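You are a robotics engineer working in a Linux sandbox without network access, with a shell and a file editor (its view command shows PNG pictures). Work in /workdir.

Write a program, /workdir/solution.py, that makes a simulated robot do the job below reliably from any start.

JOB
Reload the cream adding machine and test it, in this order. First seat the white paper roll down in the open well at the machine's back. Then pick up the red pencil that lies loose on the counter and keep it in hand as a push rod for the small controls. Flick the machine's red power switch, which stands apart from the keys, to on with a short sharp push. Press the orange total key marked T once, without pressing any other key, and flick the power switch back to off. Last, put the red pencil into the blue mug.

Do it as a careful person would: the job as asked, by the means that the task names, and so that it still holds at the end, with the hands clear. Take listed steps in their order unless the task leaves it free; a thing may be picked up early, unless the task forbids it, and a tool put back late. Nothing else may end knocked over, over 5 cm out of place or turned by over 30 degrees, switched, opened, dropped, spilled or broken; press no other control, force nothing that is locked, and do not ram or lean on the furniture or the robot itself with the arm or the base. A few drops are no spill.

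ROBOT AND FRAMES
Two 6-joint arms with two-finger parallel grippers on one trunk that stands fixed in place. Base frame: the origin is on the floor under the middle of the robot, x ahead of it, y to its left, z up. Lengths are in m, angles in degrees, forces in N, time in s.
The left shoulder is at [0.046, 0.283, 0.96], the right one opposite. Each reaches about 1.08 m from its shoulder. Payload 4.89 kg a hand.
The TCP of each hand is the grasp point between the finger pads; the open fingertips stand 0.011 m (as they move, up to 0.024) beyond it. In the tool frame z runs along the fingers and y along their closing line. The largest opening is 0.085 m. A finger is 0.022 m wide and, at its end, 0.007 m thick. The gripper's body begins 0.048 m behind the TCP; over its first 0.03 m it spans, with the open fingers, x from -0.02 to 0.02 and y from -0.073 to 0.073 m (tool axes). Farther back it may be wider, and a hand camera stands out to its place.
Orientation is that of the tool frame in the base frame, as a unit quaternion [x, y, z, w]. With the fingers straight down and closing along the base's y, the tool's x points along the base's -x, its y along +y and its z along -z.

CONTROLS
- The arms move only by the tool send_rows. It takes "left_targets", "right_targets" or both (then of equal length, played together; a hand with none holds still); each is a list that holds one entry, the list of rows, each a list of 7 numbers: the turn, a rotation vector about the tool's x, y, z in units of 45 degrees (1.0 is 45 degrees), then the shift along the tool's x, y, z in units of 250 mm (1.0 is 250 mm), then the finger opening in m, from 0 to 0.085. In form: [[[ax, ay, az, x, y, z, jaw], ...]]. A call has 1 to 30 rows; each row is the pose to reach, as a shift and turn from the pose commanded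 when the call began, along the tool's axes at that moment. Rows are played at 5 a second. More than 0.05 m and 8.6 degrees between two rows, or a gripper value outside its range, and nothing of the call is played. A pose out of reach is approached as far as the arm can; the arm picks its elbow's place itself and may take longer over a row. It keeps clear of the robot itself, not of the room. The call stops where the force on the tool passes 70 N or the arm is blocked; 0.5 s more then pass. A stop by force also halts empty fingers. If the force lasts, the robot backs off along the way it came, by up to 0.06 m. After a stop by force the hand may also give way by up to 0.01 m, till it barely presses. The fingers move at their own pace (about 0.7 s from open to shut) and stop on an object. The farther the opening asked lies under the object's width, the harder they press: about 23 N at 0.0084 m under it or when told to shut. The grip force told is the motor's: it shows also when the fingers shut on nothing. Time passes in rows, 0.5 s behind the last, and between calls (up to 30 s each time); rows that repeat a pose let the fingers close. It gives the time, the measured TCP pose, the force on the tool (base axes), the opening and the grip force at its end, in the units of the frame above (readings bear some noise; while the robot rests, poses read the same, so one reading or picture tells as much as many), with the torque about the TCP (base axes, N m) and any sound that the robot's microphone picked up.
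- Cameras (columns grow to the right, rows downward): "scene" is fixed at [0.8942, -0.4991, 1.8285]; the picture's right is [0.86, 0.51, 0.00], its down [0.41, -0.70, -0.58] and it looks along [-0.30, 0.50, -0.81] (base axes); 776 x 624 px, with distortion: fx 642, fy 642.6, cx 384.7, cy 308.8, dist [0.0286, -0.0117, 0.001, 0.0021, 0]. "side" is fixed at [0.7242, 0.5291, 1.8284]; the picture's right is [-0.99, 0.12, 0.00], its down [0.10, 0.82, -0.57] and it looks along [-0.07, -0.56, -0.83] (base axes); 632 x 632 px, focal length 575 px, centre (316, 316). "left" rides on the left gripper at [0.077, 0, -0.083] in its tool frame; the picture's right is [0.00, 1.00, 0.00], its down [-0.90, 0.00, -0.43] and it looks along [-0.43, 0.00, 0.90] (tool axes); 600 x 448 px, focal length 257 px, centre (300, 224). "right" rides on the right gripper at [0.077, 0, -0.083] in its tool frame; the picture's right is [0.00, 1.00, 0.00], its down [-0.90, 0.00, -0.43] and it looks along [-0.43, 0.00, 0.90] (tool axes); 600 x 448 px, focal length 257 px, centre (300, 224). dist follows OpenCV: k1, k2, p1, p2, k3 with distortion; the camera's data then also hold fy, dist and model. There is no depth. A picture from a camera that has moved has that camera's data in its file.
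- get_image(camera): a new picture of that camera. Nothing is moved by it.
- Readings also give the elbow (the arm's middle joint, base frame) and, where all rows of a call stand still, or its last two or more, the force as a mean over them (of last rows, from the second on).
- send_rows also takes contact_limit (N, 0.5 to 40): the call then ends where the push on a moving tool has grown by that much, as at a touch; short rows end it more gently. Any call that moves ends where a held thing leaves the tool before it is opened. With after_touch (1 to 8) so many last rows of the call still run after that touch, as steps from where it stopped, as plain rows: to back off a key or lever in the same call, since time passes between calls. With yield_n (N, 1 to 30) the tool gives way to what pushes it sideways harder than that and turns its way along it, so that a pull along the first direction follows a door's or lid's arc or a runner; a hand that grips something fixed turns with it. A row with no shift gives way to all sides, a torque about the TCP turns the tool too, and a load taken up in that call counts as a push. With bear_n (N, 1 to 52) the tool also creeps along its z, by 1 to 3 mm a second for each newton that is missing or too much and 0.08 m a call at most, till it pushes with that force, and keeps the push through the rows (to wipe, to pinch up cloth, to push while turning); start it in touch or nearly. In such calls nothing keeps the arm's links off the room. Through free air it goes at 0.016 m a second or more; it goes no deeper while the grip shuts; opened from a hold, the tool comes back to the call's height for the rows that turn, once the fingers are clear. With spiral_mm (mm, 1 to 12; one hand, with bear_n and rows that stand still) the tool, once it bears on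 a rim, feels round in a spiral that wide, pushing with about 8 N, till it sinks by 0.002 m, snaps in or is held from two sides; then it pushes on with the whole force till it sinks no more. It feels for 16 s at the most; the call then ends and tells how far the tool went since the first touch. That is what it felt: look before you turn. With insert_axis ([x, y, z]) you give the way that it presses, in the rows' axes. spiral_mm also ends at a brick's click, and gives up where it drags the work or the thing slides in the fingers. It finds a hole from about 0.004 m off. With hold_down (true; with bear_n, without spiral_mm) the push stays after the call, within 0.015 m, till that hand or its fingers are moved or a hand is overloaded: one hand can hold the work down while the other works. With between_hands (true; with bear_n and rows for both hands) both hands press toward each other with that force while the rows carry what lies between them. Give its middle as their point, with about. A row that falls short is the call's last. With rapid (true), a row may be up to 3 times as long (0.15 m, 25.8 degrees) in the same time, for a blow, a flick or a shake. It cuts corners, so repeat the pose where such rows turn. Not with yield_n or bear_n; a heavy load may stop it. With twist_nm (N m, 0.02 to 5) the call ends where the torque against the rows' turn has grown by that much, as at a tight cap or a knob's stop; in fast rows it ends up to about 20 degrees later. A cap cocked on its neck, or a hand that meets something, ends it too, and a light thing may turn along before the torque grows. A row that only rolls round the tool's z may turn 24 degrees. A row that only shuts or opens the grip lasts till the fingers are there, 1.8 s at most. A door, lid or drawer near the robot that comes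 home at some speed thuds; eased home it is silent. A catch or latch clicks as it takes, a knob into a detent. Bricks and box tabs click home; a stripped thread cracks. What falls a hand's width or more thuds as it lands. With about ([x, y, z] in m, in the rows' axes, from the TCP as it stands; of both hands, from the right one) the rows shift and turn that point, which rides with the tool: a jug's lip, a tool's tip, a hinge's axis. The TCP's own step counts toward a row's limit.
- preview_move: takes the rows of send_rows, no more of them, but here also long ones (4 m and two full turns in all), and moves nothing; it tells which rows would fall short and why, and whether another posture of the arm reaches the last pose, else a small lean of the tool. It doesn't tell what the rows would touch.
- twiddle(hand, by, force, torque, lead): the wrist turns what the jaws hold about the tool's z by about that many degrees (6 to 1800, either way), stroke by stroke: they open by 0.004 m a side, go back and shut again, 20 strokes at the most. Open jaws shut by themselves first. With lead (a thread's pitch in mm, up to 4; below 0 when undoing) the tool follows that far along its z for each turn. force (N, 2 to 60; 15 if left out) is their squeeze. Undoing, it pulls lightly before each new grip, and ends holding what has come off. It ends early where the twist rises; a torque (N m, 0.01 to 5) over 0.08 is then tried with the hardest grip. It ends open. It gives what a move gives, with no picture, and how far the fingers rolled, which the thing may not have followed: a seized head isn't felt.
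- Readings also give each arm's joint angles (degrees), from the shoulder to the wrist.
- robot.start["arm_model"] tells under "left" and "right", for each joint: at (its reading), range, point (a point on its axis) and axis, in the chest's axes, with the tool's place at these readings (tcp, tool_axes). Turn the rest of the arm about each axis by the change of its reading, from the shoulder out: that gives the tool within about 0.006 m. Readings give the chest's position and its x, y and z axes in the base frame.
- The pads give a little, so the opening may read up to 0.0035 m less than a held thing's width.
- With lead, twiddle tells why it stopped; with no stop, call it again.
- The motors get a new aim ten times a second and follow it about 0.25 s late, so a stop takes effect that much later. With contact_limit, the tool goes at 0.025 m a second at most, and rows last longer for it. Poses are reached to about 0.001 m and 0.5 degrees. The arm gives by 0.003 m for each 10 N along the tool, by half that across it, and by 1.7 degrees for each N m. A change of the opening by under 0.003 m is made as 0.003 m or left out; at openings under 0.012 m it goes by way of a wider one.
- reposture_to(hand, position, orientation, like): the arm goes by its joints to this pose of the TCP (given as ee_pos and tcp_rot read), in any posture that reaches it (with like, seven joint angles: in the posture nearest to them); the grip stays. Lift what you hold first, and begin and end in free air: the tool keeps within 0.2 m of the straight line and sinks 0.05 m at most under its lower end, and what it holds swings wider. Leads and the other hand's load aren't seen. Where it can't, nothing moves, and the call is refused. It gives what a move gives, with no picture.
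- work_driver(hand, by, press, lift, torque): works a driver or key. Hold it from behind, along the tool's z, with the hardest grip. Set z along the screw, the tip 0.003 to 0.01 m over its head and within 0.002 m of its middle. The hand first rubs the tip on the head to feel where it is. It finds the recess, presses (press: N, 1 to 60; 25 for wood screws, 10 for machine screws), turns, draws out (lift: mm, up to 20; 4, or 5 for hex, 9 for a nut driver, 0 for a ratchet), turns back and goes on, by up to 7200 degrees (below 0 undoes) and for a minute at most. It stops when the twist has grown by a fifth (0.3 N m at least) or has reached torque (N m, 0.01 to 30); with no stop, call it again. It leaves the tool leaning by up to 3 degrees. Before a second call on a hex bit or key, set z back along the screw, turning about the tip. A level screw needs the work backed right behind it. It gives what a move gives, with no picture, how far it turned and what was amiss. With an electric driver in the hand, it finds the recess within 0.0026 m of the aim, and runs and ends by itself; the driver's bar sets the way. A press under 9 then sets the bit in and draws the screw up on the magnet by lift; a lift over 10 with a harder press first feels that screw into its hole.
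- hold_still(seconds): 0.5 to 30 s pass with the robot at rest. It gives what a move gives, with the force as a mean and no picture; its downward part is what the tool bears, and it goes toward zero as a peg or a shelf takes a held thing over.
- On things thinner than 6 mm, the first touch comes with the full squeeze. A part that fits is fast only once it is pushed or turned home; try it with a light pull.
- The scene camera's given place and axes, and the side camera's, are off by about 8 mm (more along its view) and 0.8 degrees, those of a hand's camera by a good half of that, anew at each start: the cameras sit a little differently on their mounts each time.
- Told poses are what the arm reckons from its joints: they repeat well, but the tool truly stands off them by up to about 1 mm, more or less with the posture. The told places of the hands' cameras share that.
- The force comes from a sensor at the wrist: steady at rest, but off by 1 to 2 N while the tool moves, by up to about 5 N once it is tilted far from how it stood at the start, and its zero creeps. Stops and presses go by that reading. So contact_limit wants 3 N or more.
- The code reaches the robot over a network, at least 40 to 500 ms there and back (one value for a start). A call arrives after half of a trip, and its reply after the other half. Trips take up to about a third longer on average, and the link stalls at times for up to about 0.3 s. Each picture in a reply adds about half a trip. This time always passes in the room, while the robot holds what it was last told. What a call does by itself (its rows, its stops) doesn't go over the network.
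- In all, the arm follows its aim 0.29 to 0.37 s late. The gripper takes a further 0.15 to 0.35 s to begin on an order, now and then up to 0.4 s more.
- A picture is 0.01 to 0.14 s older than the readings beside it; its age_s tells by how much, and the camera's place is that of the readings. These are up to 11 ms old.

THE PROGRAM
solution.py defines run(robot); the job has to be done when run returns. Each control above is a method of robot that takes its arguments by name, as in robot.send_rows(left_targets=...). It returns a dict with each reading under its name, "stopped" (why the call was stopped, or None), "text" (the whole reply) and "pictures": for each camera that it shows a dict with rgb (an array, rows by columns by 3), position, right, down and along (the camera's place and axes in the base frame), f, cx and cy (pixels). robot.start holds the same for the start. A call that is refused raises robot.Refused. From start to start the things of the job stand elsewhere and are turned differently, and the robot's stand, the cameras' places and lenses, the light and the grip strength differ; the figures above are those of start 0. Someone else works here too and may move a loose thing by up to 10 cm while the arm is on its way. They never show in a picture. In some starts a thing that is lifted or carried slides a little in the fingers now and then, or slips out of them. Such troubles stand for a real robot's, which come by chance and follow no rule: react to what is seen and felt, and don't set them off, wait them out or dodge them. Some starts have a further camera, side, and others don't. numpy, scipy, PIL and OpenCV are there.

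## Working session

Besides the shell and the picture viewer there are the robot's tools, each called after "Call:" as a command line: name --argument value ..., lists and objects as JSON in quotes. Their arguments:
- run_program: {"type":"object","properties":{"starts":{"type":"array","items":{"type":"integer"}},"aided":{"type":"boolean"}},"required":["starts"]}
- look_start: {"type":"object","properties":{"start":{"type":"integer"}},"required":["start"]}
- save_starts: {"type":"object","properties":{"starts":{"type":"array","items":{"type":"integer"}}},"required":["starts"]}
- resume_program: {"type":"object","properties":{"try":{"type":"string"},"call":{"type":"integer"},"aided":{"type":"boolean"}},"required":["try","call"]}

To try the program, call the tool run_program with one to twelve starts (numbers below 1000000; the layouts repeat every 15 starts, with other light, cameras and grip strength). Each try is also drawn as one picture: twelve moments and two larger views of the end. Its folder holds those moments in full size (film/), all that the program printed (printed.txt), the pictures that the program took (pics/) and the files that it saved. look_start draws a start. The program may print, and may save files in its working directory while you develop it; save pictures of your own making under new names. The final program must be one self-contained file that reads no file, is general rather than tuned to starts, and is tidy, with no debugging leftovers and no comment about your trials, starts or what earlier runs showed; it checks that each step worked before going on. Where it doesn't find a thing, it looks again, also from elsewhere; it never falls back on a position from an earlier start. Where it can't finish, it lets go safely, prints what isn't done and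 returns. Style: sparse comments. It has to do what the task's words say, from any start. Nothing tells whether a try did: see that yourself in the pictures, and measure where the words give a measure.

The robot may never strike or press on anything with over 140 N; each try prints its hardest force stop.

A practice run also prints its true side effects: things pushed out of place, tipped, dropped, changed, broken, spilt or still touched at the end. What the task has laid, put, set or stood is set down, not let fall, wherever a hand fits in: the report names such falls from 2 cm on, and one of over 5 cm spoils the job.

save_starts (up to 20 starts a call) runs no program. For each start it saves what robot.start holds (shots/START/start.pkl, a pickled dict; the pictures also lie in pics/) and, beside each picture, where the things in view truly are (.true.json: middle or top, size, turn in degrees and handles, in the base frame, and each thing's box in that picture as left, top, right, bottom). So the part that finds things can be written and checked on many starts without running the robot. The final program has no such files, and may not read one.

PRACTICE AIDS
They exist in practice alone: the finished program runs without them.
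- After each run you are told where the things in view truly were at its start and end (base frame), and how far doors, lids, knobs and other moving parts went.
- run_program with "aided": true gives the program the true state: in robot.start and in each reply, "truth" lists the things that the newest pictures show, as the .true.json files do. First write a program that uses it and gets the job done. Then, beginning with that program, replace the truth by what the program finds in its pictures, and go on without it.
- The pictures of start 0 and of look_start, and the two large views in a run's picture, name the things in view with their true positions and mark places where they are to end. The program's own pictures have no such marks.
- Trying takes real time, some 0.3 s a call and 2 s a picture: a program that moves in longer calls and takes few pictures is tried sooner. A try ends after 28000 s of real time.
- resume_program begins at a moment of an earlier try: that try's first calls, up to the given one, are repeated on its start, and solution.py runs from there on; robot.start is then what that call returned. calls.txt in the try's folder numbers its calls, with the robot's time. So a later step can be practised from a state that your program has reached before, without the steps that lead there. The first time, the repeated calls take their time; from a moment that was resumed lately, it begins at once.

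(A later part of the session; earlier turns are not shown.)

```bash
cd /workdir; cat src/a_head.py; sed -n 1,420p src/e_job.py
```

```text
"""Reload the adding machine, test it with the pencil as a push rod, and put the pencil in the mug."""
from collections import namedtuple
from itertools import product

import cv2
import numpy as np
from scipy.optimize import least_squares
from scipy.spatial.transform import Rotation as Rot

EYE = np.eye(3)
UP = EYE[2]

# The machine's frame: origin on the top of the T key, x toward the well, z up.
KEYS = [("T", 0, 0), ("+", .026, 0), ("-", .052, 0), ("C", .078, 0), ("0", 0, .058)] + [
    (str(1 + 3 * i + j), .026 * (i + 1), .084 - .026 * j) for i in range(3) for j in range(3)]
KEY_XY = np.array([k[1:] for k in KEYS])
PRINT_XY = KEY_XY + 1e-4 * np.array([[19, 10, 39, 3, 3, -3, 1, 2, 2, 2, 0, 16, 4, 7],
                                     [-3, -4, -4, 3, -1, -4, -3, -8, -9, -2, 1, -4, -1, -5]]).T
PAINT = {"T": (205, 105, 45), "+": (60, 85, 130), "-": (60, 85, 130), "C": (165, 42, 42)}
PAD_MIDDLE = np.array([0.039, 0.034, 0.0])
COUNTER_Z = -0.040
BODY, HUMP_Z = (-0.022, 0.258, -0.061, 0.109), 0.026
BLOCKS = [(BODY, -0.006), ((-0.012, 0.09, -0.012, 0.096), 0.001), ((0.07, 0.086, -0.052, -0.024), 0.008),
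          ((0.1, *BODY[1:]), 0.008), ((0.12, 0.178, *BODY[2:]), HUMP_Z)]
WELL, WELL_RIM = np.array([0.216, 0.024, -0.024]), 0.006
SWITCH, SWITCH_HALF, SWITCH_THROW, SWITCH_BLUR = np.array([0.078, -0.032, 0.008]), 0.006, 0.012, 0.0006

ROLL_R, ROLL_H, CORE_R = 0.0295, 0.057, 0.0139
PENCIL_R, PAINT_L, BARE_L = 0.0037, 0.146, (0.017, 0.012)  # unpainted: eraser, point
PENCIL_L = PAINT_L + sum(BARE_L)
MUG_R, MUG_H = 0.039, 0.095

FINGERTIP, WRIST_R = 0.024, 0.058
LEVER, GRIP_DEPTH = 0.052, 0.012  # the pencil's working grip: length that stands out, place along the fingers


def unit(v):
    v = np.asarray(v, float)
    return v / np.linalg.norm(v)


def rot(axis, angle):
    x, y, z = axis
    k = np.array([[0, -z, y], [z, 0, -x], [-y, x, 0]])
    return EYE + np.sin(angle) * k + (1 - np.cos(angle)) * (k @ k)


def tool(yaw=0.0, tilt=0.0, roll=0.0):
    """Fingers down, leaned by tilt toward the heading yaw, then rolled about the fingers (degrees)."""
    y, t, r = np.radians([yaw, tilt, roll])
    return rot(UP, y) @ rot((0, 1, 0), np.pi - t) @ rot(UP, r)


def astride(way, pitch, lean):
    """Fingers down to both sides of a rod, camera toward way; pitched along it and leaned across it (degrees)."""
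    return tool(bearing(-way)) @ rot(EYE[1], np.radians(pitch)) @ rot(EYE[0], np.radians(lean))


def heading(yaw):
    return rot(UP, np.radians(yaw))[:, 0]


def bearing(v):
    return np.degrees(np.arctan2(v[1], v[0]))


def angle_between(A, B):
    return np.degrees(Rot.from_matrix(A.T @ B).magnitude())


def level(p, z):
    return np.array([p[0], p[1], z])


def ring(radius, n):
    a = np.arange(n) * 2 * np.pi / n
    return radius * np.c_[np.cos(a), np.sin(a), np.zeros(n)]



# ---------------------------------------------------------------- the job

Grasp = namedtuple("Grasp", "arm end at p R crowding")


class Job:
    def __init__(self, robot):
        self.robot = robot
        self.left, self.right = Arm(robot, "left"), Arm(robot, "right")
        self.fixed = {c: np.zeros(6) for c in ("scene", "side") if c in robot.start["pictures"]}
        self.machine = self.mug = None
        self.clear = 1.15
        self.core_r = CORE_R
        self.roll_place = self.pencil_place = None
        self.refusals = []  # places at which the pencil couldn't be gripped
        self.end = self.tip = self.way = None  # the pencil's end on the camera's side of the hand, in tool axes
        self.pressed = False

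    # ---- looking about

    def look_at(self, arm, target, yaw, slant, distance, roll=0):
        arm.travel(*arm.viewpoint(target, yaw, slant, distance, roll), self.clear)
        return arm.look()

    def park(self, arm):
        if np.linalg.norm(arm.p - arm.rest) > 0.01:
            arm.travel(arm.rest, tool(), self.clear)

    def other(self, arm):
        return self.left if arm is self.right else self.right

    def fixed_views(self):
        return [View(self.robot.get_image(camera=c)["pictures"][c], mount) for c, mount in self.fixed.items()]

    def surveys(self, arm):
        """Ever new views of the counter: the fixed cameras first, then the hand's from several places."""
        yield self.fixed_views()
        sign = 1 if arm is self.left else -1
        for y, yaw in ((0.2, -10), (0.0, -30), (0.3, 30), (-0.15, -60), (0.1, -90)):
            try:
                yield [self.look_at(arm, self.machine.at((0.03, sign * y, COUNTER_Z)), sign * yaw, 40, 0.4)]
            except Blocked:
                continue
        self.park(arm)
        yield self.fixed_views()

    def area(self, height):
        """Middle and half size of the part of the counter that is searched, at a height over it."""
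        return self.machine.at((0.08, 0, COUNTER_Z + height)), (0.30, 0.62)

    # ---- the machine

    def spot_machine(self):
        pictures = list(self.robot.start["pictures"].values())
        for arm, y in ((None, 0), (self.left, 0.3), (self.left, 0.0), (self.right, -0.3)):
            if arm:
                pictures = [self.look_at(arm, np.array([0.8, y, 0.9]), 0, 35, 0.45).pic] + [
                    v.pic for v in self.fixed_views()]
            views = [View(pic) for pic in pictures]
            for z, yaws in ((0.92, range(-20, 21, 5)), (0.92, range(-180, 180, 6)), (0.8, range(-40, 41, 5)),
                            (1.04, range(-40, 41, 5))):
                found = [find_pad(v, np.array([0.8, 0, z]), (0.4, 0.7), yaws, 0.002) for v in views]
                best = max(found, key=lambda f: f[0])
                if best[0] > 0.52:
                    good = [(v, m.at(PAD_MIDDLE)) for v, (score, m) in zip(views, found) if score > 0.52]
                    middle, miss = triangulate(*zip(*good)) if len(good) > 1 else (None, 1.0)
                    machine = best[1]
                    return Machine([*(middle - machine.A @ PAD_MIDDLE), machine.pose[3]]) if miss < 0.03 else machine
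        raise Unfinished("the adding machine wasn't found")

    def survey_machine(self):
        """Finds the machine, and by its keypad corrects the places of all cameras."""
        machine, sights = self.spot_machine(), []
        self.clear = machine.o[2] + 0.14
        plans = {self.left: [(0, 20, 0.25, 0), (-80, 30, 0.2, 0), (-25, 42, 0.2, 0), (5, 15, 0.21, 180)],
                 self.right: [(45, 15, 0.21, 180), (10, 35, 0.2, 0), (45, 40, 0.2, 0), (85, 35, 0.2, 0)]}

        def enough(arm):
            return sum(sight[0] == arm.name for sight in sights) >= 3

        for turn in (0, 12, 24):
            for arm, poses in plans.items():
                for yaw, slant, distance, roll in () if enough(arm) else poses:
                    view = self.look_at(arm, machine.at(PAD_MIDDLE), yaw + turn, slant, distance + turn / 600, roll)
                    seen = read_pad(view, machine, 0.05, 6) or read_pad(view, machine, 0.12, 30)
                    dbg("pad", arm.name, seen and len(seen[0]))  #D
                    if seen and len(seen[0]) > 10:
                        sights.append((arm.name, view.pic, *seen[:2]))
                        machine = seen[2]
                self.park(arm)
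            while len(sights) > 3:
                fitted, mounts, misfits = calibrate(sights, machine)
                dbg("cal", fitted.pose, mounts["left"] * 1e3, mounts["right"] * 1e3, np.round(misfits, 1))  #D
                if max(misfits) < 2.0:
                    break
                del sights[np.argmax(misfits)]
            if enough(self.left) and enough(self.right):
                break
        else:
            raise Unfinished("the views of the keypad don't agree")
        self.machine = fitted
        self.left.mount, self.right.mount = mounts["left"], mounts["right"]
        self.clear = self.machine.o[2] + 0.14
        middle = self.machine.at(PAD_MIDDLE)
        for camera in self.fixed:
            view = View(self.robot.start["pictures"][camera])
            score, seen = find_pad(view, middle, (0.12, 0.12), [self.machine.yaw], 0.0015)
            if score > 0.5:
                self.fixed[camera] = np.r_[view.R.T @ (middle - seen.at(PAD_MIDDLE)), 0, 0, 0]

    def follow_machine(self, view):
        """Takes up a shift of the machine; tells whether the view shows the keypad."""
        seen = track_machine(view, self.machine) or track_machine(view, self.machine, 0.12, 30)
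        dbg("follow", seen and (seen.pose - self.machine.pose) * 1e3)  #D
        if seen and (np.linalg.norm(seen.at(PAD_MIDDLE) - self.machine.at(PAD_MIDDLE)) > 0.002
                     or abs(seen.yaw - self.machine.yaw) > 1.0):
            self.machine = seen
        return seen is not None

    def check_machine(self, arm):
        sign = 1 if arm is self.left else -1
        for yaw, slant in ((-85, 40), (-60, 35), (-90, 50)):
            if self.follow_machine(self.look_at(arm, self.machine.at(PAD_MIDDLE), sign * yaw, slant, 0.28)):
                return
        raise Unfinished("the keypad isn't in sight any more")

    def bumps(self, p, R, opening, margin):
        """How many points of a hand's outline come within margin of the machine or the mug."""
        P = p + hull(opening) @ R.T
        hit = self.machine.covers(P, margin) & (P[:, 2] < self.machine.top(P, margin) + margin)
        if self.mug is not None:
            hit |= (np.linalg.norm((P - self.mug)[:, :2], axis=1) < MUG_R + margin) & (P[:, 2] < self.mug[2] + margin)
        return hit.sum()

    def wrist_clear(self, arm, p, R):
        """Whether the arm reaches a pose with its wrist clear of the counter and the mug."""
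        q = arm.chain.solve(p, R)
        if q is None:
            return False
        P = arm.chain.wrist(q)
        gap = P[:, 2] - self.machine.counter - MUG_H
        if self.mug is not None:
            beside = np.linalg.norm((P - self.mug)[:, :2], axis=1) - MUG_R - 0.02
            gap = np.hypot(np.maximum(gap, 0), np.maximum(beside, 0))
        return gap.min() > WRIST_R + 0.02 and P[:, 2].min() > self.machine.counter + WRIST_R + 0.02

    # ---- the roll

    def inspect_upright(self, guess):
        """The middle and axis of a standing roll, from two close views of its top; or None."""
        for _ in range(3):
            views, points = [], []
            for yaw, slant, roll in ((-25, 28, 0), (20, 0, 180)):
                view = self.look_at(self.left, guess, yaw, slant, 0.2, roll)
                score, top = find_core(view, guess, (0.14, 0.14))
                seen = measure_core(view, top) if score > 0.45 else None
                dbg("core", round(score, 2), seen)  #D
                if not seen:
                    return None
                guess = seen[0]
                views.append(view)
                points.append(guess)
            top, miss = triangulate(views, points)
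            radius = seen[1] * np.linalg.norm(top - view.c) / np.linalg.norm(guess - view.c)
            dbg("roll top", top, miss, radius)  #D
            if miss < 0.002 and abs(radius / CORE_R - 1) < 0.07 and top[2] > self.machine.counter + 0.8 * ROLL_H:
                self.core_r = radius
                return top - ROLL_H / 2 * UP, UP
        return None

    def inspect_lying(self, guess):
        """The middle and axis of a roll on its side, from a close view of one end; or None."""
        guess = level(guess, self.machine.counter + ROLL_R)
        for yaw in (-80, -35, 10, 50, -120):
            try:
                view = self.look_at(self.left, guess, yaw, 48, 0.25)
            except Blocked:
                continue
            score, end = find_core(view, guess, (0.16, 0.16))
            ways = [heading(bearing(view.c - end) + turn) for turn in range(-60, 61, 3)] if score > 0.35 else []
            fits = [(measure_core(view, end, np.c_[np.cross(UP, out), UP, out]), out) for out in ways]
            fits = [(seen, out) for seen, out in fits if seen and seen[2] < 0.0004]
            dbg("lying", round(score, 2), end, len(fits))  #D
            if fits:
                (end, radius, _), out = min(fits, key=lambda f: f[0][2])
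                end = view.c + (end - view.c) * self.core_r / radius
                rest = (self.machine.at(WELL)[2] if self.machine.covers(end) else self.machine.counter) + ROLL_R
                dbg("lying end", end, bearing(out), rest)  #D
                if end[2] < rest + 0.012:
                    return view.onto(end, rest) - ROLL_H / 2 * out, out
                if self.machine.covers(end):
                    return end - ROLL_H / 2 * out, out
        return None

    def inspect_roll(self, guess):
        try:
            return self.inspect_upright(guess) or self.inspect_lying(guess)
        except Blocked:
            return None

    def find_roll(self):
        for views in self.surveys(self.left):
            for score, guess in sorted((find_core(v, *self.area(ROLL_H), 0.0015) for v in views), key=lambda f: -f[0]):
                roll = self.inspect_roll(guess) if score > 0.4 else None
                if roll:
                    return roll
        raise Unfinished("the paper roll wasn't found")

    def seated(self, middle):
        off = self.machine.local(middle) - WELL - ROLL_R * UP
        return abs(off[0]) < 0.012 and abs(off[1]) < 0.05 and abs(off[2]) < 0.006

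    def roll_grasp(self, middle, axis, skip):
        """A pose that grips a standing roll round its top, or a lying one by its ends."""
        arm, found = self.left, []
        if axis is UP:
            turns = [tool(yaw, 38, 180) for yaw in (20, 35, 10, 50, 65, 80, 0, -10)]
        else:
            turns = [tool(bearing(axis) + side, tilt, roll)
                     for tilt in (0, 15, 30, 42) for side in (-90, 90) for roll in (180, 0)]
        for R in turns:
            p = middle + (0.0105 * UP - 0.008 * R[:, 2] if axis is UP else -0.016 * R[:, 2])
            joints = [arm.chain.solve(x, R) for x in (p, p - 0.07 * R[:, 2], p + 0.06 * UP)]
            if (all(q is not None and (axis is not UP or q[-1] < 0) for q in joints)
                    and not self.bumps(p, R, 0.08, 0.003)):
                found.append((p, R))
        if not found:
            raise Unfinished("there is no room to grip the roll")
        return found[skip % len(found)]

    def take_roll(self, middle, axis, skip):
        """Grips the roll; returns its middle in tool axes, or None where it has to be looked for anew."""
        arm = self.left
        p, R = self.roll_grasp(middle, axis, skip)
        arm.jaw = 0.08
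        arm.travel(p - 0.07 * R[:, 2], R, self.clear)
        for back in (0.035, 0.0):
            if axis is UP:
                seen = measure_core(arm.look(), middle + ROLL_H / 2 * UP)
                shift = seen[0] - ROLL_H / 2 * UP - middle if seen else UP
                dbg("approach", shift * 1e3)  #D
                if np.linalg.norm(shift) > 0.004:
                    return None
                middle, p = middle + shift, p + shift
            if arm.move(p - back * R[:, 2], R, 0.005, guard=4):
                return None
        arm.grip(ROLL_H - 0.007)
        if abs(arm.width - ROLL_H) > 0.006:
            return None
        arm.holding, self.roll_place = "roll", (arm.p, R)
        return arm.R.T @ (middle - arm.p) * (1, 0, 1)

    def roll_in_hand(self, held):
        """Where the standing roll's middle is in tool axes, after any slide."""
        arm = self.left
        view, guess = arm.look(), arm.p + arm.R @ held + ROLL_H / 2 * UP
        seen = measure_core(view, guess) or measure_core(view, find_core(view, guess, (0.05, 0.05))[1])
        if not seen:
            return held
        top = view.c + (seen[0] - view.c) * self.core_r / seen[1]
        dbg("in hand", (top - guess) * 1e3, seen[2] * 1e3)  #D
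        return arm.R.T @ (top - ROLL_H / 2 * UP - arm.p)

    def lower_roll(self, held, upright):
        """Carries the held roll to the machine's side, over the rim and down to the well's floor."""
        arm = self.left

        def bottom():
            return self.machine.local(arm.p + arm.R @ held - ROLL_R * UP)

        def pose(local, yaw):
            R = tool(self.machine.yaw + yaw, 38, 180)
            return self.machine.at(local) + ROLL_R * UP - R @ held, R

        def yaw_for(points, yaws):
            for yaw in yaws:
                if all(arm.reaches(*pose(x, yaw)) for x in points):
                    return yaw
            raise Unfinished("the well is out of reach")

        start, beside = bottom(), np.array([WELL[0] + 0.004, BODY[3] + ROLL_R + 0.03, COUNTER_Z + 0.02])
        if not upright or self.machine.covers(self.machine.at(np.linspace(start, beside, 20)), ROLL_R + 0.012).any():
            beside[2] = HUMP_Z + 0.02
        outer = yaw_for([beside, level(beside, 0.05)], (12, 18, 24, 30))
        inner = yaw_for([WELL - 0.01 * UP, level(WELL, 0.05)], (12, 18, 24) if upright else (0, 2, 4, 6, 8))
        arm.move(arm.p + max(beside[2] - start[2], 0.015) * UP, step=0.01)
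        arm.move(*pose(beside, outer), 0.025)
        self.follow_machine(self.right.look())
        self.park(self.right)
        held = self.roll_in_hand(held) if upright else held
        height = max(beside[2], WELL_RIM + 0.012)
        arm.move(*pose(level(beside, height), outer), 0.015)
        if arm.move(*pose((beside[0], WELL[1], height), inner), 0.008, guard=6):
            arm.move(arm.p + 0.03 * UP, step=0.01)
            arm.move(*pose((beside[0], WELL[1], height + 0.03), inner), 0.01)
        held = self.roll_in_hand(held) if upright else held
        above = min(bottom()[2], HUMP_Z)
        for shift in (0, 0.004, -0.004, 0.008, -0.008, 0.013, -0.013):
            target = WELL + (shift, 0, 0)
            arm.move(*pose(level(target, above), inner), 0.005)
            if not arm.move(*pose(target - 0.006 * UP, inner), 0.002, guard=5):
                arm.move(arm.p - 0.012 * UP, step=0.002, guard=5)
            dbg("down", shift, bottom() * 1e3, arm.force)  #D
            if bottom()[2] < WELL[2] + 0.012:
                return
            above = max(bottom()[2], WELL_RIM) + 0.005
            arm.nudge([0.004 * UP])
        raise Unfinished("the roll doesn't go down into the well")

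    def withdraw(self, arm, opening):
        arm.grip(opening)
        back = arm.p - 0.05 * arm.R[:, 2]
        arm.move(arm.above(back, arm.R, back[2] + 0.02), step=0.02)

    def seat_roll(self):
        roll, misses = None, 0
        for _ in range(8):
            middle, axis = roll or self.find_roll()
            if self.seated(middle):
                self.park(self.left)
                return
            if self.machine.local(middle)[1] > BODY[3] + 0.06:
                self.check_machine(self.right)
            guess, held = middle + ROLL_H / 2 * UP, None
            try:
                held = self.take_roll(middle, axis, misses)
                if held is not None:
                    self.lower_roll(held, axis is UP)
                    guess = self.machine.at(WELL + ROLL_H * UP)
            except Lost:
                print("The roll slipped out of the fingers; looking for it again.")
                guess = level(self.left.p, guess[2])
            self.withdraw(self.left, 0.085)
            self.park(self.right)
            if self.machine.covers(guess, 0.08):
                self.check_machine(self.left)
            roll = self.inspect_roll(guess)
            misses += held is None and roll is not None and np.linalg.norm(roll[0] - middle) < 0.005
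        raise Unfinished("the roll isn't seated")

    # ---- taking the pencil

    def inspect_pencil(self, guess):
        """The ends of the pencil's red part, eraser first, once two close views agree; with the views. Or None."""
        lying, views, sights, blind, raised = self.machine.counter + PENCIL_R, [], [], 0, None
        own = self.left if guess[1] > self.machine.o[1] else self.right
        plan = [(own, 75, 30), (own, 10, 20), (own, 45, 42), (own, 60, 12), (own, 100, 20), (own, -25, 35),
                (self.other(own), 45, 30), (self.other(own), 80, 35)]
        for arm, yaw, slant in plan:
            self.park(self.other(arm))
            try:
                view = self.look_at(arm, guess, yaw if arm is self.right else -yaw, slant, 0.27)
            except Blocked:
                continue
            views.append(view)
            rods = find_rods(view, guess, (0.2, 0.2), 0.0008)[:2]
            blind += not rods
            if blind > 1 and not sights:
                return None
            for rod, (other, before) in product(rods, sights[::-1]):
                before = before if (before[0] - before[1]) @ (rod[0] - rod[1]) > 0 else before[::-1]
                flat = view.onto(rod, lying)
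                ends, misses = zip(*(triangulate((other, view), (before[k], rod[k])) for k in (0, 1)))
                ends = np.array(ends)
                dbg("pencil", ends.ravel(), np.array(misses) * 1e3, np.linalg.norm(ends[0] - ends[1]), np.abs(other.onto(before, lying) - flat).max() * 1e3, np.linalg.norm(flat[0] - flat[1]))  #D
                if np.abs(other.onto(before, lying) - flat).max() < 0.004 and pencil_long(flat, 0.005):
                    return eraser_first(view, flat), views
                if (max(misses) < 0.003 and pencil_long(ends, 0.008) and ends[:, 2].min() > lying - 0.008
                        and abs(ends[0, 2] - ends[1, 2]) < 0.08):
                    raised = eraser_first(view, ends), views
                    if self.machine.covers(ends, 0.01).any():
                        return raised
            sights += [(view, rod) for rod in rods]
            guess = min((rod.mean(0) for rod in rods), key=lambda x: np.linalg.norm(x - guess), default=guess)
        return raised

    def find_pencil(self):
        middle, span = self.area(PENCIL_R)
        for views in self.surveys(self.right):
            spots = [(i, k, rod.mean(0)) for i, v in enumerate(views)
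                     for k, rod in enumerate(find_rods(v, middle, span, 0.0015)[:4])]
            spots.sort(key=lambda s: (-sum(np.linalg.norm(s[2] - t[2]) < 0.04 for t in spots if t[0] != s[0]),
                                      s[1] + 5 * np.linalg.norm(s[2] - self.machine.o)))
            for _, _, guess in spots[:3]:
                seen = self.inspect_pencil(guess)
                if seen:
                    return seen
            self.park(self.left)
        raise Unfinished("the pencil wasn't found")

    def unproven(self, P, views):
        """Which points away from the machine no view shows to be in free air, by bare counter behind them."""
        free = (P[..., 2] > self.machine.counter + 0.11) | self.machine.covers(P, 0.03)
        for view in views:
            free |= view.bare(P, self.machine.at((0.03, 0, COUNTER_Z)))
        return ~free

    def over(self, p):
        """The place over a grip at which the fingertips clear what stands on the counter."""
        return level(p, max(p[2] + 0.05, self.machine.counter + 0.14))

    def crowding(self, p, R, opening, views):
        """A count of the points of a hand's outline that may meet something."""
        P = p + hull(opening) * (1.15, 1.15, 1) @ R.T
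        P[:, 2] = np.maximum(P[:, 2], self.machine.counter + 0.02)
        return 12 * self.bumps(p + 0.0045 * UP, R, opening, 0.004) + self.unproven(P, views).sum()

    def pencil_grasp(self, ends, views, arms):
        """The best grip near either end of the lying pencil that one of the hands reaches, or None."""
        options = []
        corners = np.array([(x, y, FINGERTIP) for x in (-0.01, 0.01) for y in (-0.015, 0.015)])
        for end, lever, pitch, lean in product((0, 1), (0.05, 0.036, 0.062, 0.078),
                                               (0, 6, -6, 12, -12, 20, -20, -28, -36), (0, 4, -4)):
            way = unit(ends[end] - ends[1 - end])
            at = ends[end] + (BARE_L[end] - lever) * way
            R = astride(way, pitch, lean)
            p = at - 0.016 * R[:, 2]
            tips = p + corners @ R.T
```

```bash
cd /workdir; sed -n 420,895p src/e_job.py
```

```text
            tips = p + corners @ R.T
            p[2] += max(0, (self.machine.top(tips) - tips[:, 2]).max())
            bite, crowding = at[2] - (p + corners @ R.T)[:, 2].min(), self.crowding(p, R, 0.02, views)
            cost = (60 * abs(lever - 0.05) + 0.15 * abs(pitch) + 0.5 * abs(lean) + 3000 * max(0, 0.0032 - bite)
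                    + 0.6 * crowding + 3 * sum(np.linalg.norm(place - at) < 0.02 for place in self.refusals))
            options += [(cost + (arm is self.right) + 0.5 * (end == (arm is self.right)),
                         Grasp(arm, end, at, p, R, crowding)) for arm in arms if bite > 0.002]
        for cost, grasp in sorted(options, key=lambda o: o[0]):
            if all(grasp.arm.reaches(p, grasp.R) for p in (self.over(grasp.p), grasp.p - 0.005 * UP)):
                dbg("grasp", round(cost, 1), grasp.arm.name, grasp.end, grasp.p, grasp.R[:, 2], grasp.crowding)  #D
                return grasp
        return None

    def roomier(self, ends, views):
        """The shift over the counter that gives the lying pencil the most room near the machine's keys."""
        line = np.linspace(*ends, 7) + np.linspace(0.02, -0.02, 7)[:, None] * unit(ends[0] - ends[1])
        around = line[1:-1, None] + np.r_[ring(0.04, 8) + 0.03 * UP, ring(0.07, 8) + 0.06 * UP]

        def cost(shift):
            swept, x = np.linspace(line + 0.3 * shift, line + shift, 5), self.machine.local(line + shift)[:, 0]
            return (20 * self.machine.covers(swept, 0.005).sum() + 3 * self.unproven(swept + 0.008 * UP, views).sum()
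                    + (self.machine.covers(around + shift) | self.unproven(around + shift, views)).sum()
                    + 100 * np.linalg.norm(shift) + 300 * max(0, x.mean() - 0.02) + 3000 * max(0, -0.09 - x.min()))

        return min(np.concatenate([ring(r, 24) for r in (0.035, 0.06, 0.09)]), key=cost)

    def drag_plan(self, ends, views):
        """A hand, the pose in which its shut fingers rest on the pencil, and the shift to make; or None."""
        way, shift, options = unit(ends[0] - ends[1]), self.roomier(ends, views), []
        for place, aside, pitch, roll in product(np.linspace(-0.066, 0.066, 7), (0, 0.004, -0.004),
                                                 (0, 12, -12, 24, -24, 36, -36), (0, 90, 180, 270)):
            R = astride(way, pitch, 0) @ rot(UP, np.radians(roll))
            back = ends.mean(0) + place * way + aside * np.cross(UP, way) + PENCIL_R * UP
            p = back + 0.007 * abs(R[:, 2] @ way) * UP - FINGERTIP * R[:, 2]
            options.append((self.crowding(p, R, 0, views) + self.crowding(p + shift, R, 0, views)
                            + 25 * abs(place) + 100 * abs(aside) + 0.05 * abs(pitch), p, R))
        for (cost, p, R), arm in product(sorted(options, key=lambda o: o[0]), (self.left, self.right)):
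            if cost < 12 and all(arm.reaches(x, R) for x in (self.over(p), self.over(p + shift), p - 0.01 * UP)):
                dbg("drag", round(cost, 1), arm.name, p, R[:, 2], R[:, 0], shift)  #D
                return arm, p, R, shift
        return None

    def drag_pencil(self, arm, p, R, shift):
        self.park(self.other(arm))
        arm.jaw = 0.0
        arm.travel(self.over(p), R, self.clear)
        if (not arm.move(p + 0.004 * UP, R, 0.005, guard=4) and arm.move(p - 0.01 * UP, R, 0.001, guard=3)
                and arm.p[2] < p[2] + 0.003):
            arm.nudge([(0, 0, 0)] * 4 + list(np.linspace(0, 1, 27)[1:, None] * shift), bear_n=5)
        arm.move(arm.above(arm.p, arm.R, self.clear), step=0.02)
        arm.jaw = 0.085

    def pencil_offset(self, arm, at, end):
        """How far sideways the pencil's near end lies from where it was seen, or None where it is gone."""
        way, side = unit(end - at), unit(np.cross(UP, end - at))
        im, P = arm.look().patch(end, (-0.03, 0.012), (-0.012, 0.012), 0.0004, np.c_[way, side, UP])
        red = cv2.GaussianBlur(redness(im), (0, 0), 1.0)
        paint = red > (np.percentile(red, 90) + np.percentile(red, 30)) / 2
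        rows = np.flatnonzero(paint.sum(1) > 10)
        if np.percentile(red, 90) < 0.45 or len(rows) < 40 or rows[0] > 2:
            return None
        last = rows[np.flatnonzero(np.diff(np.r_[rows, 999]) > 2)[0]]
        sideways = (P[:last + 1][paint[:last + 1]].mean(0) - end) @ side
        return sideways * side if abs((P[last, 0] - end) @ way) < 0.008 and abs(sideways) < 0.005 else None

    def close_on_pencil(self, arm, end, tip, way, lift=0.0):
        arm.jaw = 0.0
        arm.nudge([lift * UP] * 6)
        if 0.003 < arm.width < 0.012:
            arm.holding = "pencil"
            self.end, self.tip, self.way = end, arm.R.T @ (tip - arm.p), arm.R.T @ way
        return arm.holding

    def grip_pencil(self, ends, grasp):
        """One attempt at the planned grip; tells whether the pencil is in hand."""
        arm, end, at, p, R, _ = grasp
        seen, way = ends[end], unit(ends[end] - at)
        self.park(self.other(arm))
        arm.jaw = 0.02
        arm.travel(self.over(p), R, self.clear)
        if arm.p[2] > p[2] + 0.08 and arm.move(p + 0.07 * UP, R, 0.005, guard=4):
            return False
        for height in (0.028, 0.008):
            offset = self.pencil_offset(arm, at, seen)
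            dbg("offset", offset is not None and offset * 1e3)  #D
            if offset is None:
                return False
            p, at, seen = p + offset, at + offset, seen + offset
            if arm.move(p + height * UP, R, 0.005, guard=4):
                return False
        on_counter = at[2] < self.machine.counter + 0.01
        touched = arm.move(p - 0.005 * on_counter * UP, R, 0.001, guard=3)
        dbg("touch", touched, (arm.p - p) * 1e3)  #D
        if on_counter or self.pencil_place is None:
            self.pencil_place = ends
        return arm.p[2] < p[2] + 0.005 and self.close_on_pencil(arm, end, seen + BARE_L[end] * way, way, 0.0003 * touched)

    def take_pencil(self):
        """Picks the pencil up with either hand, and returns that hand."""
        seen, drags = None, 0
        self.park(self.left)
        self.park(self.right)
        overview = self.fixed_views()
        self.mug = self.spot_mug(overview)
        if self.mug is None:
            self.mug = self.find_mug()
            self.park(self.left)
        for _ in range(10):
            ends, views = seen or self.find_pencil()
            views += overview
            grasp = self.pencil_grasp(ends, views, (self.left, self.right))
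            hemmed = grasp is None or grasp.crowding > 3 or len(self.refusals) > 1
            flat = ends[:, 2].max() < self.machine.counter + 0.01
            drag = hemmed and flat and drags < 5 and self.drag_plan(ends, views)
            if drag:
                self.drag_pencil(*drag)
                seen, drags, self.refusals = self.inspect_pencil(ends.mean(0) + drag[3]), drags + 1, []
                continue
            if grasp is None:
                raise Unfinished("the pencil is out of reach")
            arm = grasp.arm
            if self.grip_pencil(ends, grasp):
                self.refusals = []
                arm.move(arm.above(arm.p, arm.R, self.over(arm.p)[2]), step=0.015)
                return arm
            arm.grip(0.02)
            arm.move(arm.above(arm.p, arm.R, self.clear), step=0.02)
            arm.jaw = 0.085
            seen = self.inspect_pencil(ends.mean(0))
            if seen and np.abs(seen[0] - ends).max() < 0.004:
                self.refusals.append(grasp.at)
        raise Unfinished("the pencil can't be picked up")

    def lay_down(self, arm):
        """Sets what the hand holds back where it was taken."""
        grasp = arm.holding == "pencil" and self.pencil_grasp(self.pencil_place, [], [arm])
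        if grasp is None:
            raise Unfinished("there is no place for the pencil within reach")
        p, R = (grasp.p, grasp.R) if grasp else self.roll_place
        arm.travel(arm.above(p, R, self.over(p)[2]), R, self.clear + 0.06, 0.025)
        if not arm.move(p + 0.015 * UP, R, 0.005, guard=4):
            arm.move(p - 0.003 * UP, R, 0.002, guard=4)
        self.withdraw(arm, min(0.085, arm.width + 0.02))

    # ---- getting the pencil deep between the right hand's pads

    def skew(self):
        return np.degrees(np.arctan2(self.way[2], self.way[0]))

    def depth(self):
        return self.tip[2] - self.tip[0] * self.way[2] / self.way[0]

    def well_held(self):
        return (self.right.holding and abs(self.tip[0] - LEVER) < 0.013 and abs(self.depth() - GRIP_DEPTH) < 0.006
                and -3 < self.skew() < 24)

    def gauge_pencil(self, arm, view):
        """Measures how the pencil sits in a hand's fingers; tells whether the other hand's view shows it."""
        seen = find_held_pencil(view, arm.look(), arm.p, arm.R, self.depth())
        if seen:
            self.tip, self.way = seen[0] + BARE_L[self.end] * seen[1], seen[1]
        dbg("held", arm.name, seen and "%.1f %.1f %.1f" % (self.tip[0] * 1e3, self.depth() * 1e3, self.skew()), arm.width)  #D
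        return seen is not None

    def beside_pencil(self, arm, way, skew):
        """A hand's turn for a hand-over, with its camera toward way; the hands lean apart round the pencil."""
        lean = -12 if arm is self.right else -60
        return (tool(bearing(-way), np.degrees(np.arcsin(-way[2])))
                @ rot(EYE[0], np.radians(lean)) @ rot(EYE[1], np.radians(skew)))

    def taking_pose(self, taker, p, R):
        """The free end of the pencil in a hand at (p, R), its way, and the other hand's pose to take it there."""
        tip, way = p + R @ (self.tip - PENCIL_L * self.way), -R @ self.way
        lever = np.clip(PENCIL_L - self.tip[0] - 0.068, 0.025, LEVER)
        turn = self.beside_pencil(taker, way, 10 if taker is self.right else -10)
        return tip, way, tip - lever * way - GRIP_DEPTH * turn[:, 2], turn

    def giving_pose(self, giver):
        taker = self.other(giver)
        for x, y, z, rise in product((0.01, -0.02, -0.05), (-0.12, -0.15, -0.08), (0.11, 0.13), (0.2, 0.35, 0.5)):
            way = unit(heading(45) + rise * UP) * (1 if giver is self.left else -1)
            R = self.beside_pencil(giver, way, self.skew())
            p = self.machine.at((x, y, z)) + PENCIL_L / 2 * way - R @ self.tip
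            hands = [(giver, p, R), (taker, *self.taking_pose(taker, p, R)[2:])]
            if all(not self.bumps(at, turn, 0.04, 0.01) and self.wrist_clear(arm, at, turn)
                   and arm.reaches(at - 0.075 * turn[:, 2], turn) for arm, at, turn in hands):
                return p, R
        raise Unfinished("there is no room to pass the pencil between the hands")

    def pass_pencil(self, giver):
        taker = self.other(giver)
        p, R = self.giving_pose(giver)
        giver.travel(p, R, self.clear if np.linalg.norm(giver.p - p) > 0.06 else 0, 0.025)
        taker.jaw = 0.06
        for back in (0.06, 0.045, 0.065):
            _, _, p, R = self.taking_pose(taker, giver.p, giver.R)
            taker.travel(p - back * R[:, 2], R, self.clear if np.linalg.norm(taker.p - p) > 0.12 else 0)
            if self.gauge_pencil(giver, taker.look()):
                break
        tip, way, p, R = self.taking_pose(taker, giver.p, giver.R)
        taker.jaw = 0.035
        taker.move(p - 0.035 * R[:, 2], R, 0.01)
        taken = not taker.move(p, R, 0.005, guard=4) and self.close_on_pencil(taker, 1 - self.end, tip, way)
        dbg("pass", giver.name, taken, giver.width, taker.width, taker.force)  #D
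        free = giver if taken else taker
        free.grip(0.035)
        free.move(free.p - 0.065 * free.R[:, 2], step=0.02)

    def secure_pencil(self):
        for _ in range(7):
            if self.well_held():
                return
            self.pass_pencil(next((arm for arm in (self.left, self.right) if arm.holding), None) or self.take_pencil())
        raise Unfinished("the pencil can't be gripped well")

    # ---- working the controls

    def watch_controls(self):
        self.left.jaw = 0.085
        self.left.travel(*self.left.viewpoint(self.machine.at((0.04, 0, 0.03)), self.machine.yaw - 78, 58, 0.28),
                         self.clear)

    def rod_pose(self, points, slopes):
        """The hand's turn that holds the pencil at the first of the slopes that is clear at all points of its tip."""
        for slope in slopes:
            for yaw in (0, -12, 12):
                R = tool(self.machine.yaw + yaw, slope - self.skew())
                places = [self.machine.at(x) - R @ self.tip for x in points]
                if all(self.wrist_clear(self.right, p, R) and not self.bumps(p, R, 0.008, 0.004)
                       and (p + hull(0.008) @ R.T)[:, 2].min() > self.machine.counter + 0.01 for p in places):
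                    return R
        raise Unfinished("there is no room to work the controls")

    def hover(self, point, R):
        """Brings the pencil's tip over a point (machine axes), with the wrist kept high on the way."""
        arm = self.right
        target = self.machine.at(point)
        if np.linalg.norm(arm.p + arm.R @ self.tip - target) > 0.15 or angle_between(arm.R, R) > 35:
            arm.travel(target - R @ self.tip, R, self.clear - 0.04, 0.025)
            return
        tip = arm.p + arm.R @ self.tip
        tip[2] = max(tip[2], target[2])
        if R[2, 2] < arm.R[2, 2] - 0.03:
            arm.move(tip - R @ self.tip, R, 0.02)
        elif R[2, 2] > arm.R[2, 2] + 0.03:
            arm.move(target - arm.R @ self.tip, step=0.02)
        arm.move(target - R @ self.tip, R, 0.02)

    def poise(self, start, end, slopes):
        """Brings the pencil's tip to start (machine axes), turned so that it can go on to end."""
        arm, height = self.right, 0.04
        for _ in range(10):
            if not self.well_held():
                self.secure_pencil()
                self.watch_controls()
                self.hover(level(start, height), tool(self.machine.yaw, 45))
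            self.watch_controls()
            view = self.left.look()
            self.follow_machine(view)
            score, rim = find_mug(view, self.mug, (0.12, 0.12), 0.004)
            dbg("mug in view", round(score, 2), (rim - self.mug) * 1e3)  #D
            self.mug = rim if score > 0.45 else self.mug
            if not self.gauge_pencil(arm, view):
                height += 0.008
                self.hover(level(start, height), tool(self.machine.yaw, 42))
                continue
            if not self.well_held():
                continue
            R = self.rod_pose([start, end], slopes)
            off = self.machine.local(arm.p + arm.R @ self.tip) - start
            if np.linalg.norm(off) < 0.0016 and angle_between(arm.R, R) < 3:
                return
            if np.linalg.norm(off[:2]) > 0.01 or angle_between(arm.R, R) > 6:
                self.hover(level(start, 0.035), R)
            arm.move(self.machine.at(start) - R @ self.tip, R, 0.01)
        raise Unfinished("the pencil's tip can't be made out")

    def switch_is(self, on):
        for yaw, slant in ((None, None), (-95, 45), (-65, 35)):
            if yaw is None:
                self.watch_controls()
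                view = self.left.look()
            else:
                view = self.look_at(self.left, self.machine.at(SWITCH), self.machine.yaw + yaw, slant, 0.32)
            seen = track_machine(view, self.machine) or track_machine(view, self.machine, 0.12, 30)
            travel = seen and switch_travel(view, seen)
            dbg("switch", travel)  #D
            if travel is not None:
                return abs(travel - on) < 0.15
        raise Unfinished("the switch isn't in sight")

    def flick(self, on):
        arm, sign = self.right, -1 if on else 1
        if self.switch_is(on):
            return
        for attempt in range(4):
            stop = SWITCH[1] - SWITCH_THROW * on - sign * (SWITCH_HALF + PENCIL_R)
            end = np.array([SWITCH[0] - 0.003, stop + sign * 0.001 * (2 + attempt), -0.0018])
            stroke = np.array([0, sign * 0.045, -0.015])
            self.poise(end - stroke, end, (58, 54, 62, 50, 66))
            back = stroke + (0, -sign * 0.007, 0.002)
            arm.nudge([self.machine.A @ s for s in (stroke, stroke, back, back + 0.035 * UP)], rapid=True)
            if self.switch_is(on):
                return
        raise Unfinished("the switch doesn't move")

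    def press_total(self):
        """Presses in short steps, only ever downward, till the key has clicked and is down."""
        if self.pressed:
            return
        arm, key = self.right, np.array([-0.002, 0, 0])
        self.poise(key + 0.008 * UP, key - 0.004 * UP, (68, 63, 58, 53, 48))
        clicks, beyond = arm.clicks, 0
        try:
            arm.nudge([-0.004 * UP] * 3)
            rest = arm.force[2]
            for _ in range(14):
                beyond += arm.clicks > clicks
                arm.nudge([-0.001 * UP] * 2)
                dbg("key", arm.clicks - clicks, round(arm.force[2] - rest, 1), round(self.machine.local(arm.p + arm.R @ self.tip)[2] * 1e3, 1))  #D
                if beyond > 1 or arm.force[2] - rest > (5 if arm.clicks > clicks else 10):
                    break
            arm.nudge([0.015 * UP, 0.035 * UP])
        finally:
            self.pressed = arm.clicks > clicks
        if not self.pressed:
            raise Unfinished("the total key didn't click")

    # ---- the mug

    def spot_mug(self, views):
        found = [find_mug(view, *self.area(MUG_H), 0.006) for view in views]
        score, rim = max(found, key=lambda f: f[0], default=(0, None))
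        dbg("spot mug", round(score, 2), rim)  #D
        return rim if score > 0.25 else None

    def watch_mug(self, guess):
        """The middle of the mug's rim as the left hand sees it from beside, or None."""
        for yaw, slant in ((-75, 50), (-55, 45), (-90, 58)):
            view = self.look_at(self.left, guess - 0.01 * UP, yaw, slant, 0.37)
            score, rim = find_mug(view, guess, (0.15, 0.15), 0.003)
            dbg("mug", round(score, 2), rim)  #D
            if score > 0.25:
                return rim
        return None

    def find_mug(self):
        for views in self.surveys(self.left):
            guess = self.spot_mug(views)
            rim = None if guess is None else self.watch_mug(guess)
            if rim is not None:
                return rim
        raise Unfinished("the mug wasn't found")

    def in_mug(self, view):
        """Whether a red rod leans out of the mug."""
        out = ring(1.0, 120)
        low, high = self.mug - 0.025 * out - (MUG_H - 0.008) * UP, self.mug + (MUG_R - 0.008) * out
        P = high[:, None] + np.linspace(0.0, 0.5, 30)[None, :, None] * (high - low)[:, None]
        side = np.cross(P - view.c, (high - low)[:, None])
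        side /= np.linalg.norm(side, axis=-1, keepdims=True)
        red = np.array([redness(view.sample(P + d * side)) for d in np.arange(-0.016, 0.0161, 0.002)])
        ridge = red[4:-4] - np.maximum(red[:-8], red[8:])
        dbg("in mug", np.median(ridge, -1).max())  #D
        return np.median(ridge, -1).max() > 0.18

    def mug_poses(self):
        """The hand's turn and its places with the pencil's long end over the mug and on its floor."""
        arm, low = self.right, self.tip - PENCIL_L * self.way
        for yaw in (35, 20, 50, 5, 65, -15, -35):
            R = tool(yaw, 66 + self.skew(), 180)
            over = self.mug + 0.025 * UP - R @ low
            inside = self.mug - 0.017 * heading(yaw) - (MUG_H - 0.009) * UP - R @ low
            if all(arm.reaches(p, R) for p in (over, over + 0.03 * UP, inside - 0.015 * UP, inside - 0.07 * R[:, 2])):
                return R, over, inside
        raise Unfinished("the mug is out of reach")

    def stow_pencil(self):
        """Turns the pencil's long end down, stands it on the mug's floor and lets go."""
        arm = self.right
        if not self.well_held():
            self.secure_pencil()
            self.watch_controls()
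        if arm.R[2, 0] < 0.5:
            turning = self.machine.at((-0.01, -0.14, 0.13))
            arm.travel(turning, tool(20, 10), turning[2], 0.025)
            arm.move(turning, tool(bearing(self.mug_poses()[0][:, 2]), 10, 180))
        for attempt in range(7):
            R, over, inside = self.mug_poses()
            if attempt and arm.near(over, R, 0.004, 4):
                break
            if attempt and self.mug[1] > arm.p[1] + 0.04:
                self.watch_mug(self.mug)
            arm.travel(over, R, over[2] + (0.03 if np.linalg.norm(arm.p - over) > 0.03 else 0), 0.025)
            rim = self.watch_mug(self.mug)
            self.gauge_pencil(arm, self.left.look())
            self.mug = self.find_mug() if rim is None else rim
        else:
            raise Unfinished("the pencil can't be brought over the mug")
        touched = arm.move(inside + 0.012 * UP, R, 0.005, guard=3) or arm.move(inside - 0.015 * UP, R, 0.0015, guard=3)
        dbg("stow", touched, (arm.p - inside) * 1e3)  #D
        if arm.p[2] > inside[2] + 0.02:
            arm.move(over, R, 0.01)
            raise Unfinished("the pencil doesn't go down into the mug")
        arm.grip(0.03)
        arm.move(arm.p - 0.07 * R[:, 2], step=0.02)

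    def pencil_in_mug(self):
        self.park(self.right)
        rim = self.watch_mug(self.mug)
        self.mug = self.mug if rim is None else rim
        return self.in_mug(self.left.look()) or self.in_mug(self.look_at(self.left, self.mug, -45, 40, 0.3))

    def put_pencil_away(self):
        if self.left.holding or self.right.holding or not self.pencil_in_mug():
            self.stow_pencil()
            if not self.pencil_in_mug():
                raise Unfinished("the pencil isn't in the mug")

    # ---- the whole

    def recover(self):
        """Back to a state from which any step can begin anew."""
        if self.left.holding == "roll":
            self.lay_down(self.left)
        for arm in sorted((self.left, self.right), key=lambda a: bool(a.holding)):
            if not arm.holding and np.linalg.norm(self.left.p - self.right.p) < 0.1:
                self.withdraw(arm, 0.035)
            arm.move(arm.above(arm.p, arm.R, self.clear), step=0.02)
            if not arm.holding:
                arm.jaw = 0.085
                self.park(arm)

    def attempt(self, step):
        troubles = 0
        for k in range(8):
            try:
                if k:
                    self.recover()
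                return step()
            except Lost as thing:
                print(f"The {thing} is out of the fingers; looking for it again.")
            except Unfinished as trouble:
                troubles += 1
                if troubles > 3:
                    raise
                print(f"Trying again: {trouble}.")
        raise Unfinished("things don't stay in the fingers")

    def let_go(self):
        for arm in (self.left, self.right):
            for action in (self.lay_down, self.park) if arm.holding else (self.park,):
                try:
                    action(arm)
                except (Unfinished, Lost, self.robot.Refused) as trouble:
                    print(f"The {arm.name} hand isn't put away: {trouble}")


def run(robot):
    job = Job(robot)
    steps = [("find the adding machine", job.survey_machine),
             ("seat the roll", job.seat_roll),
             ("switch on", lambda: job.flick(True)),
             ("press the total key", job.press_total),
             ("switch off", lambda: job.flick(False)),
             ("put the pencil into the mug", job.put_pencil_away)]
    for k, (_, step) in enumerate(steps):
        try:
            dbg("==", steps[k][0])  #D
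            job.attempt(step)
        except (Unfinished, robot.Refused) as trouble:
            print(f"Stopped: {trouble}. Not done: {', '.join(name for name, _ in steps[k:])}.")
            break
    else:
        print("The job is done.")
    job.let_go()
```

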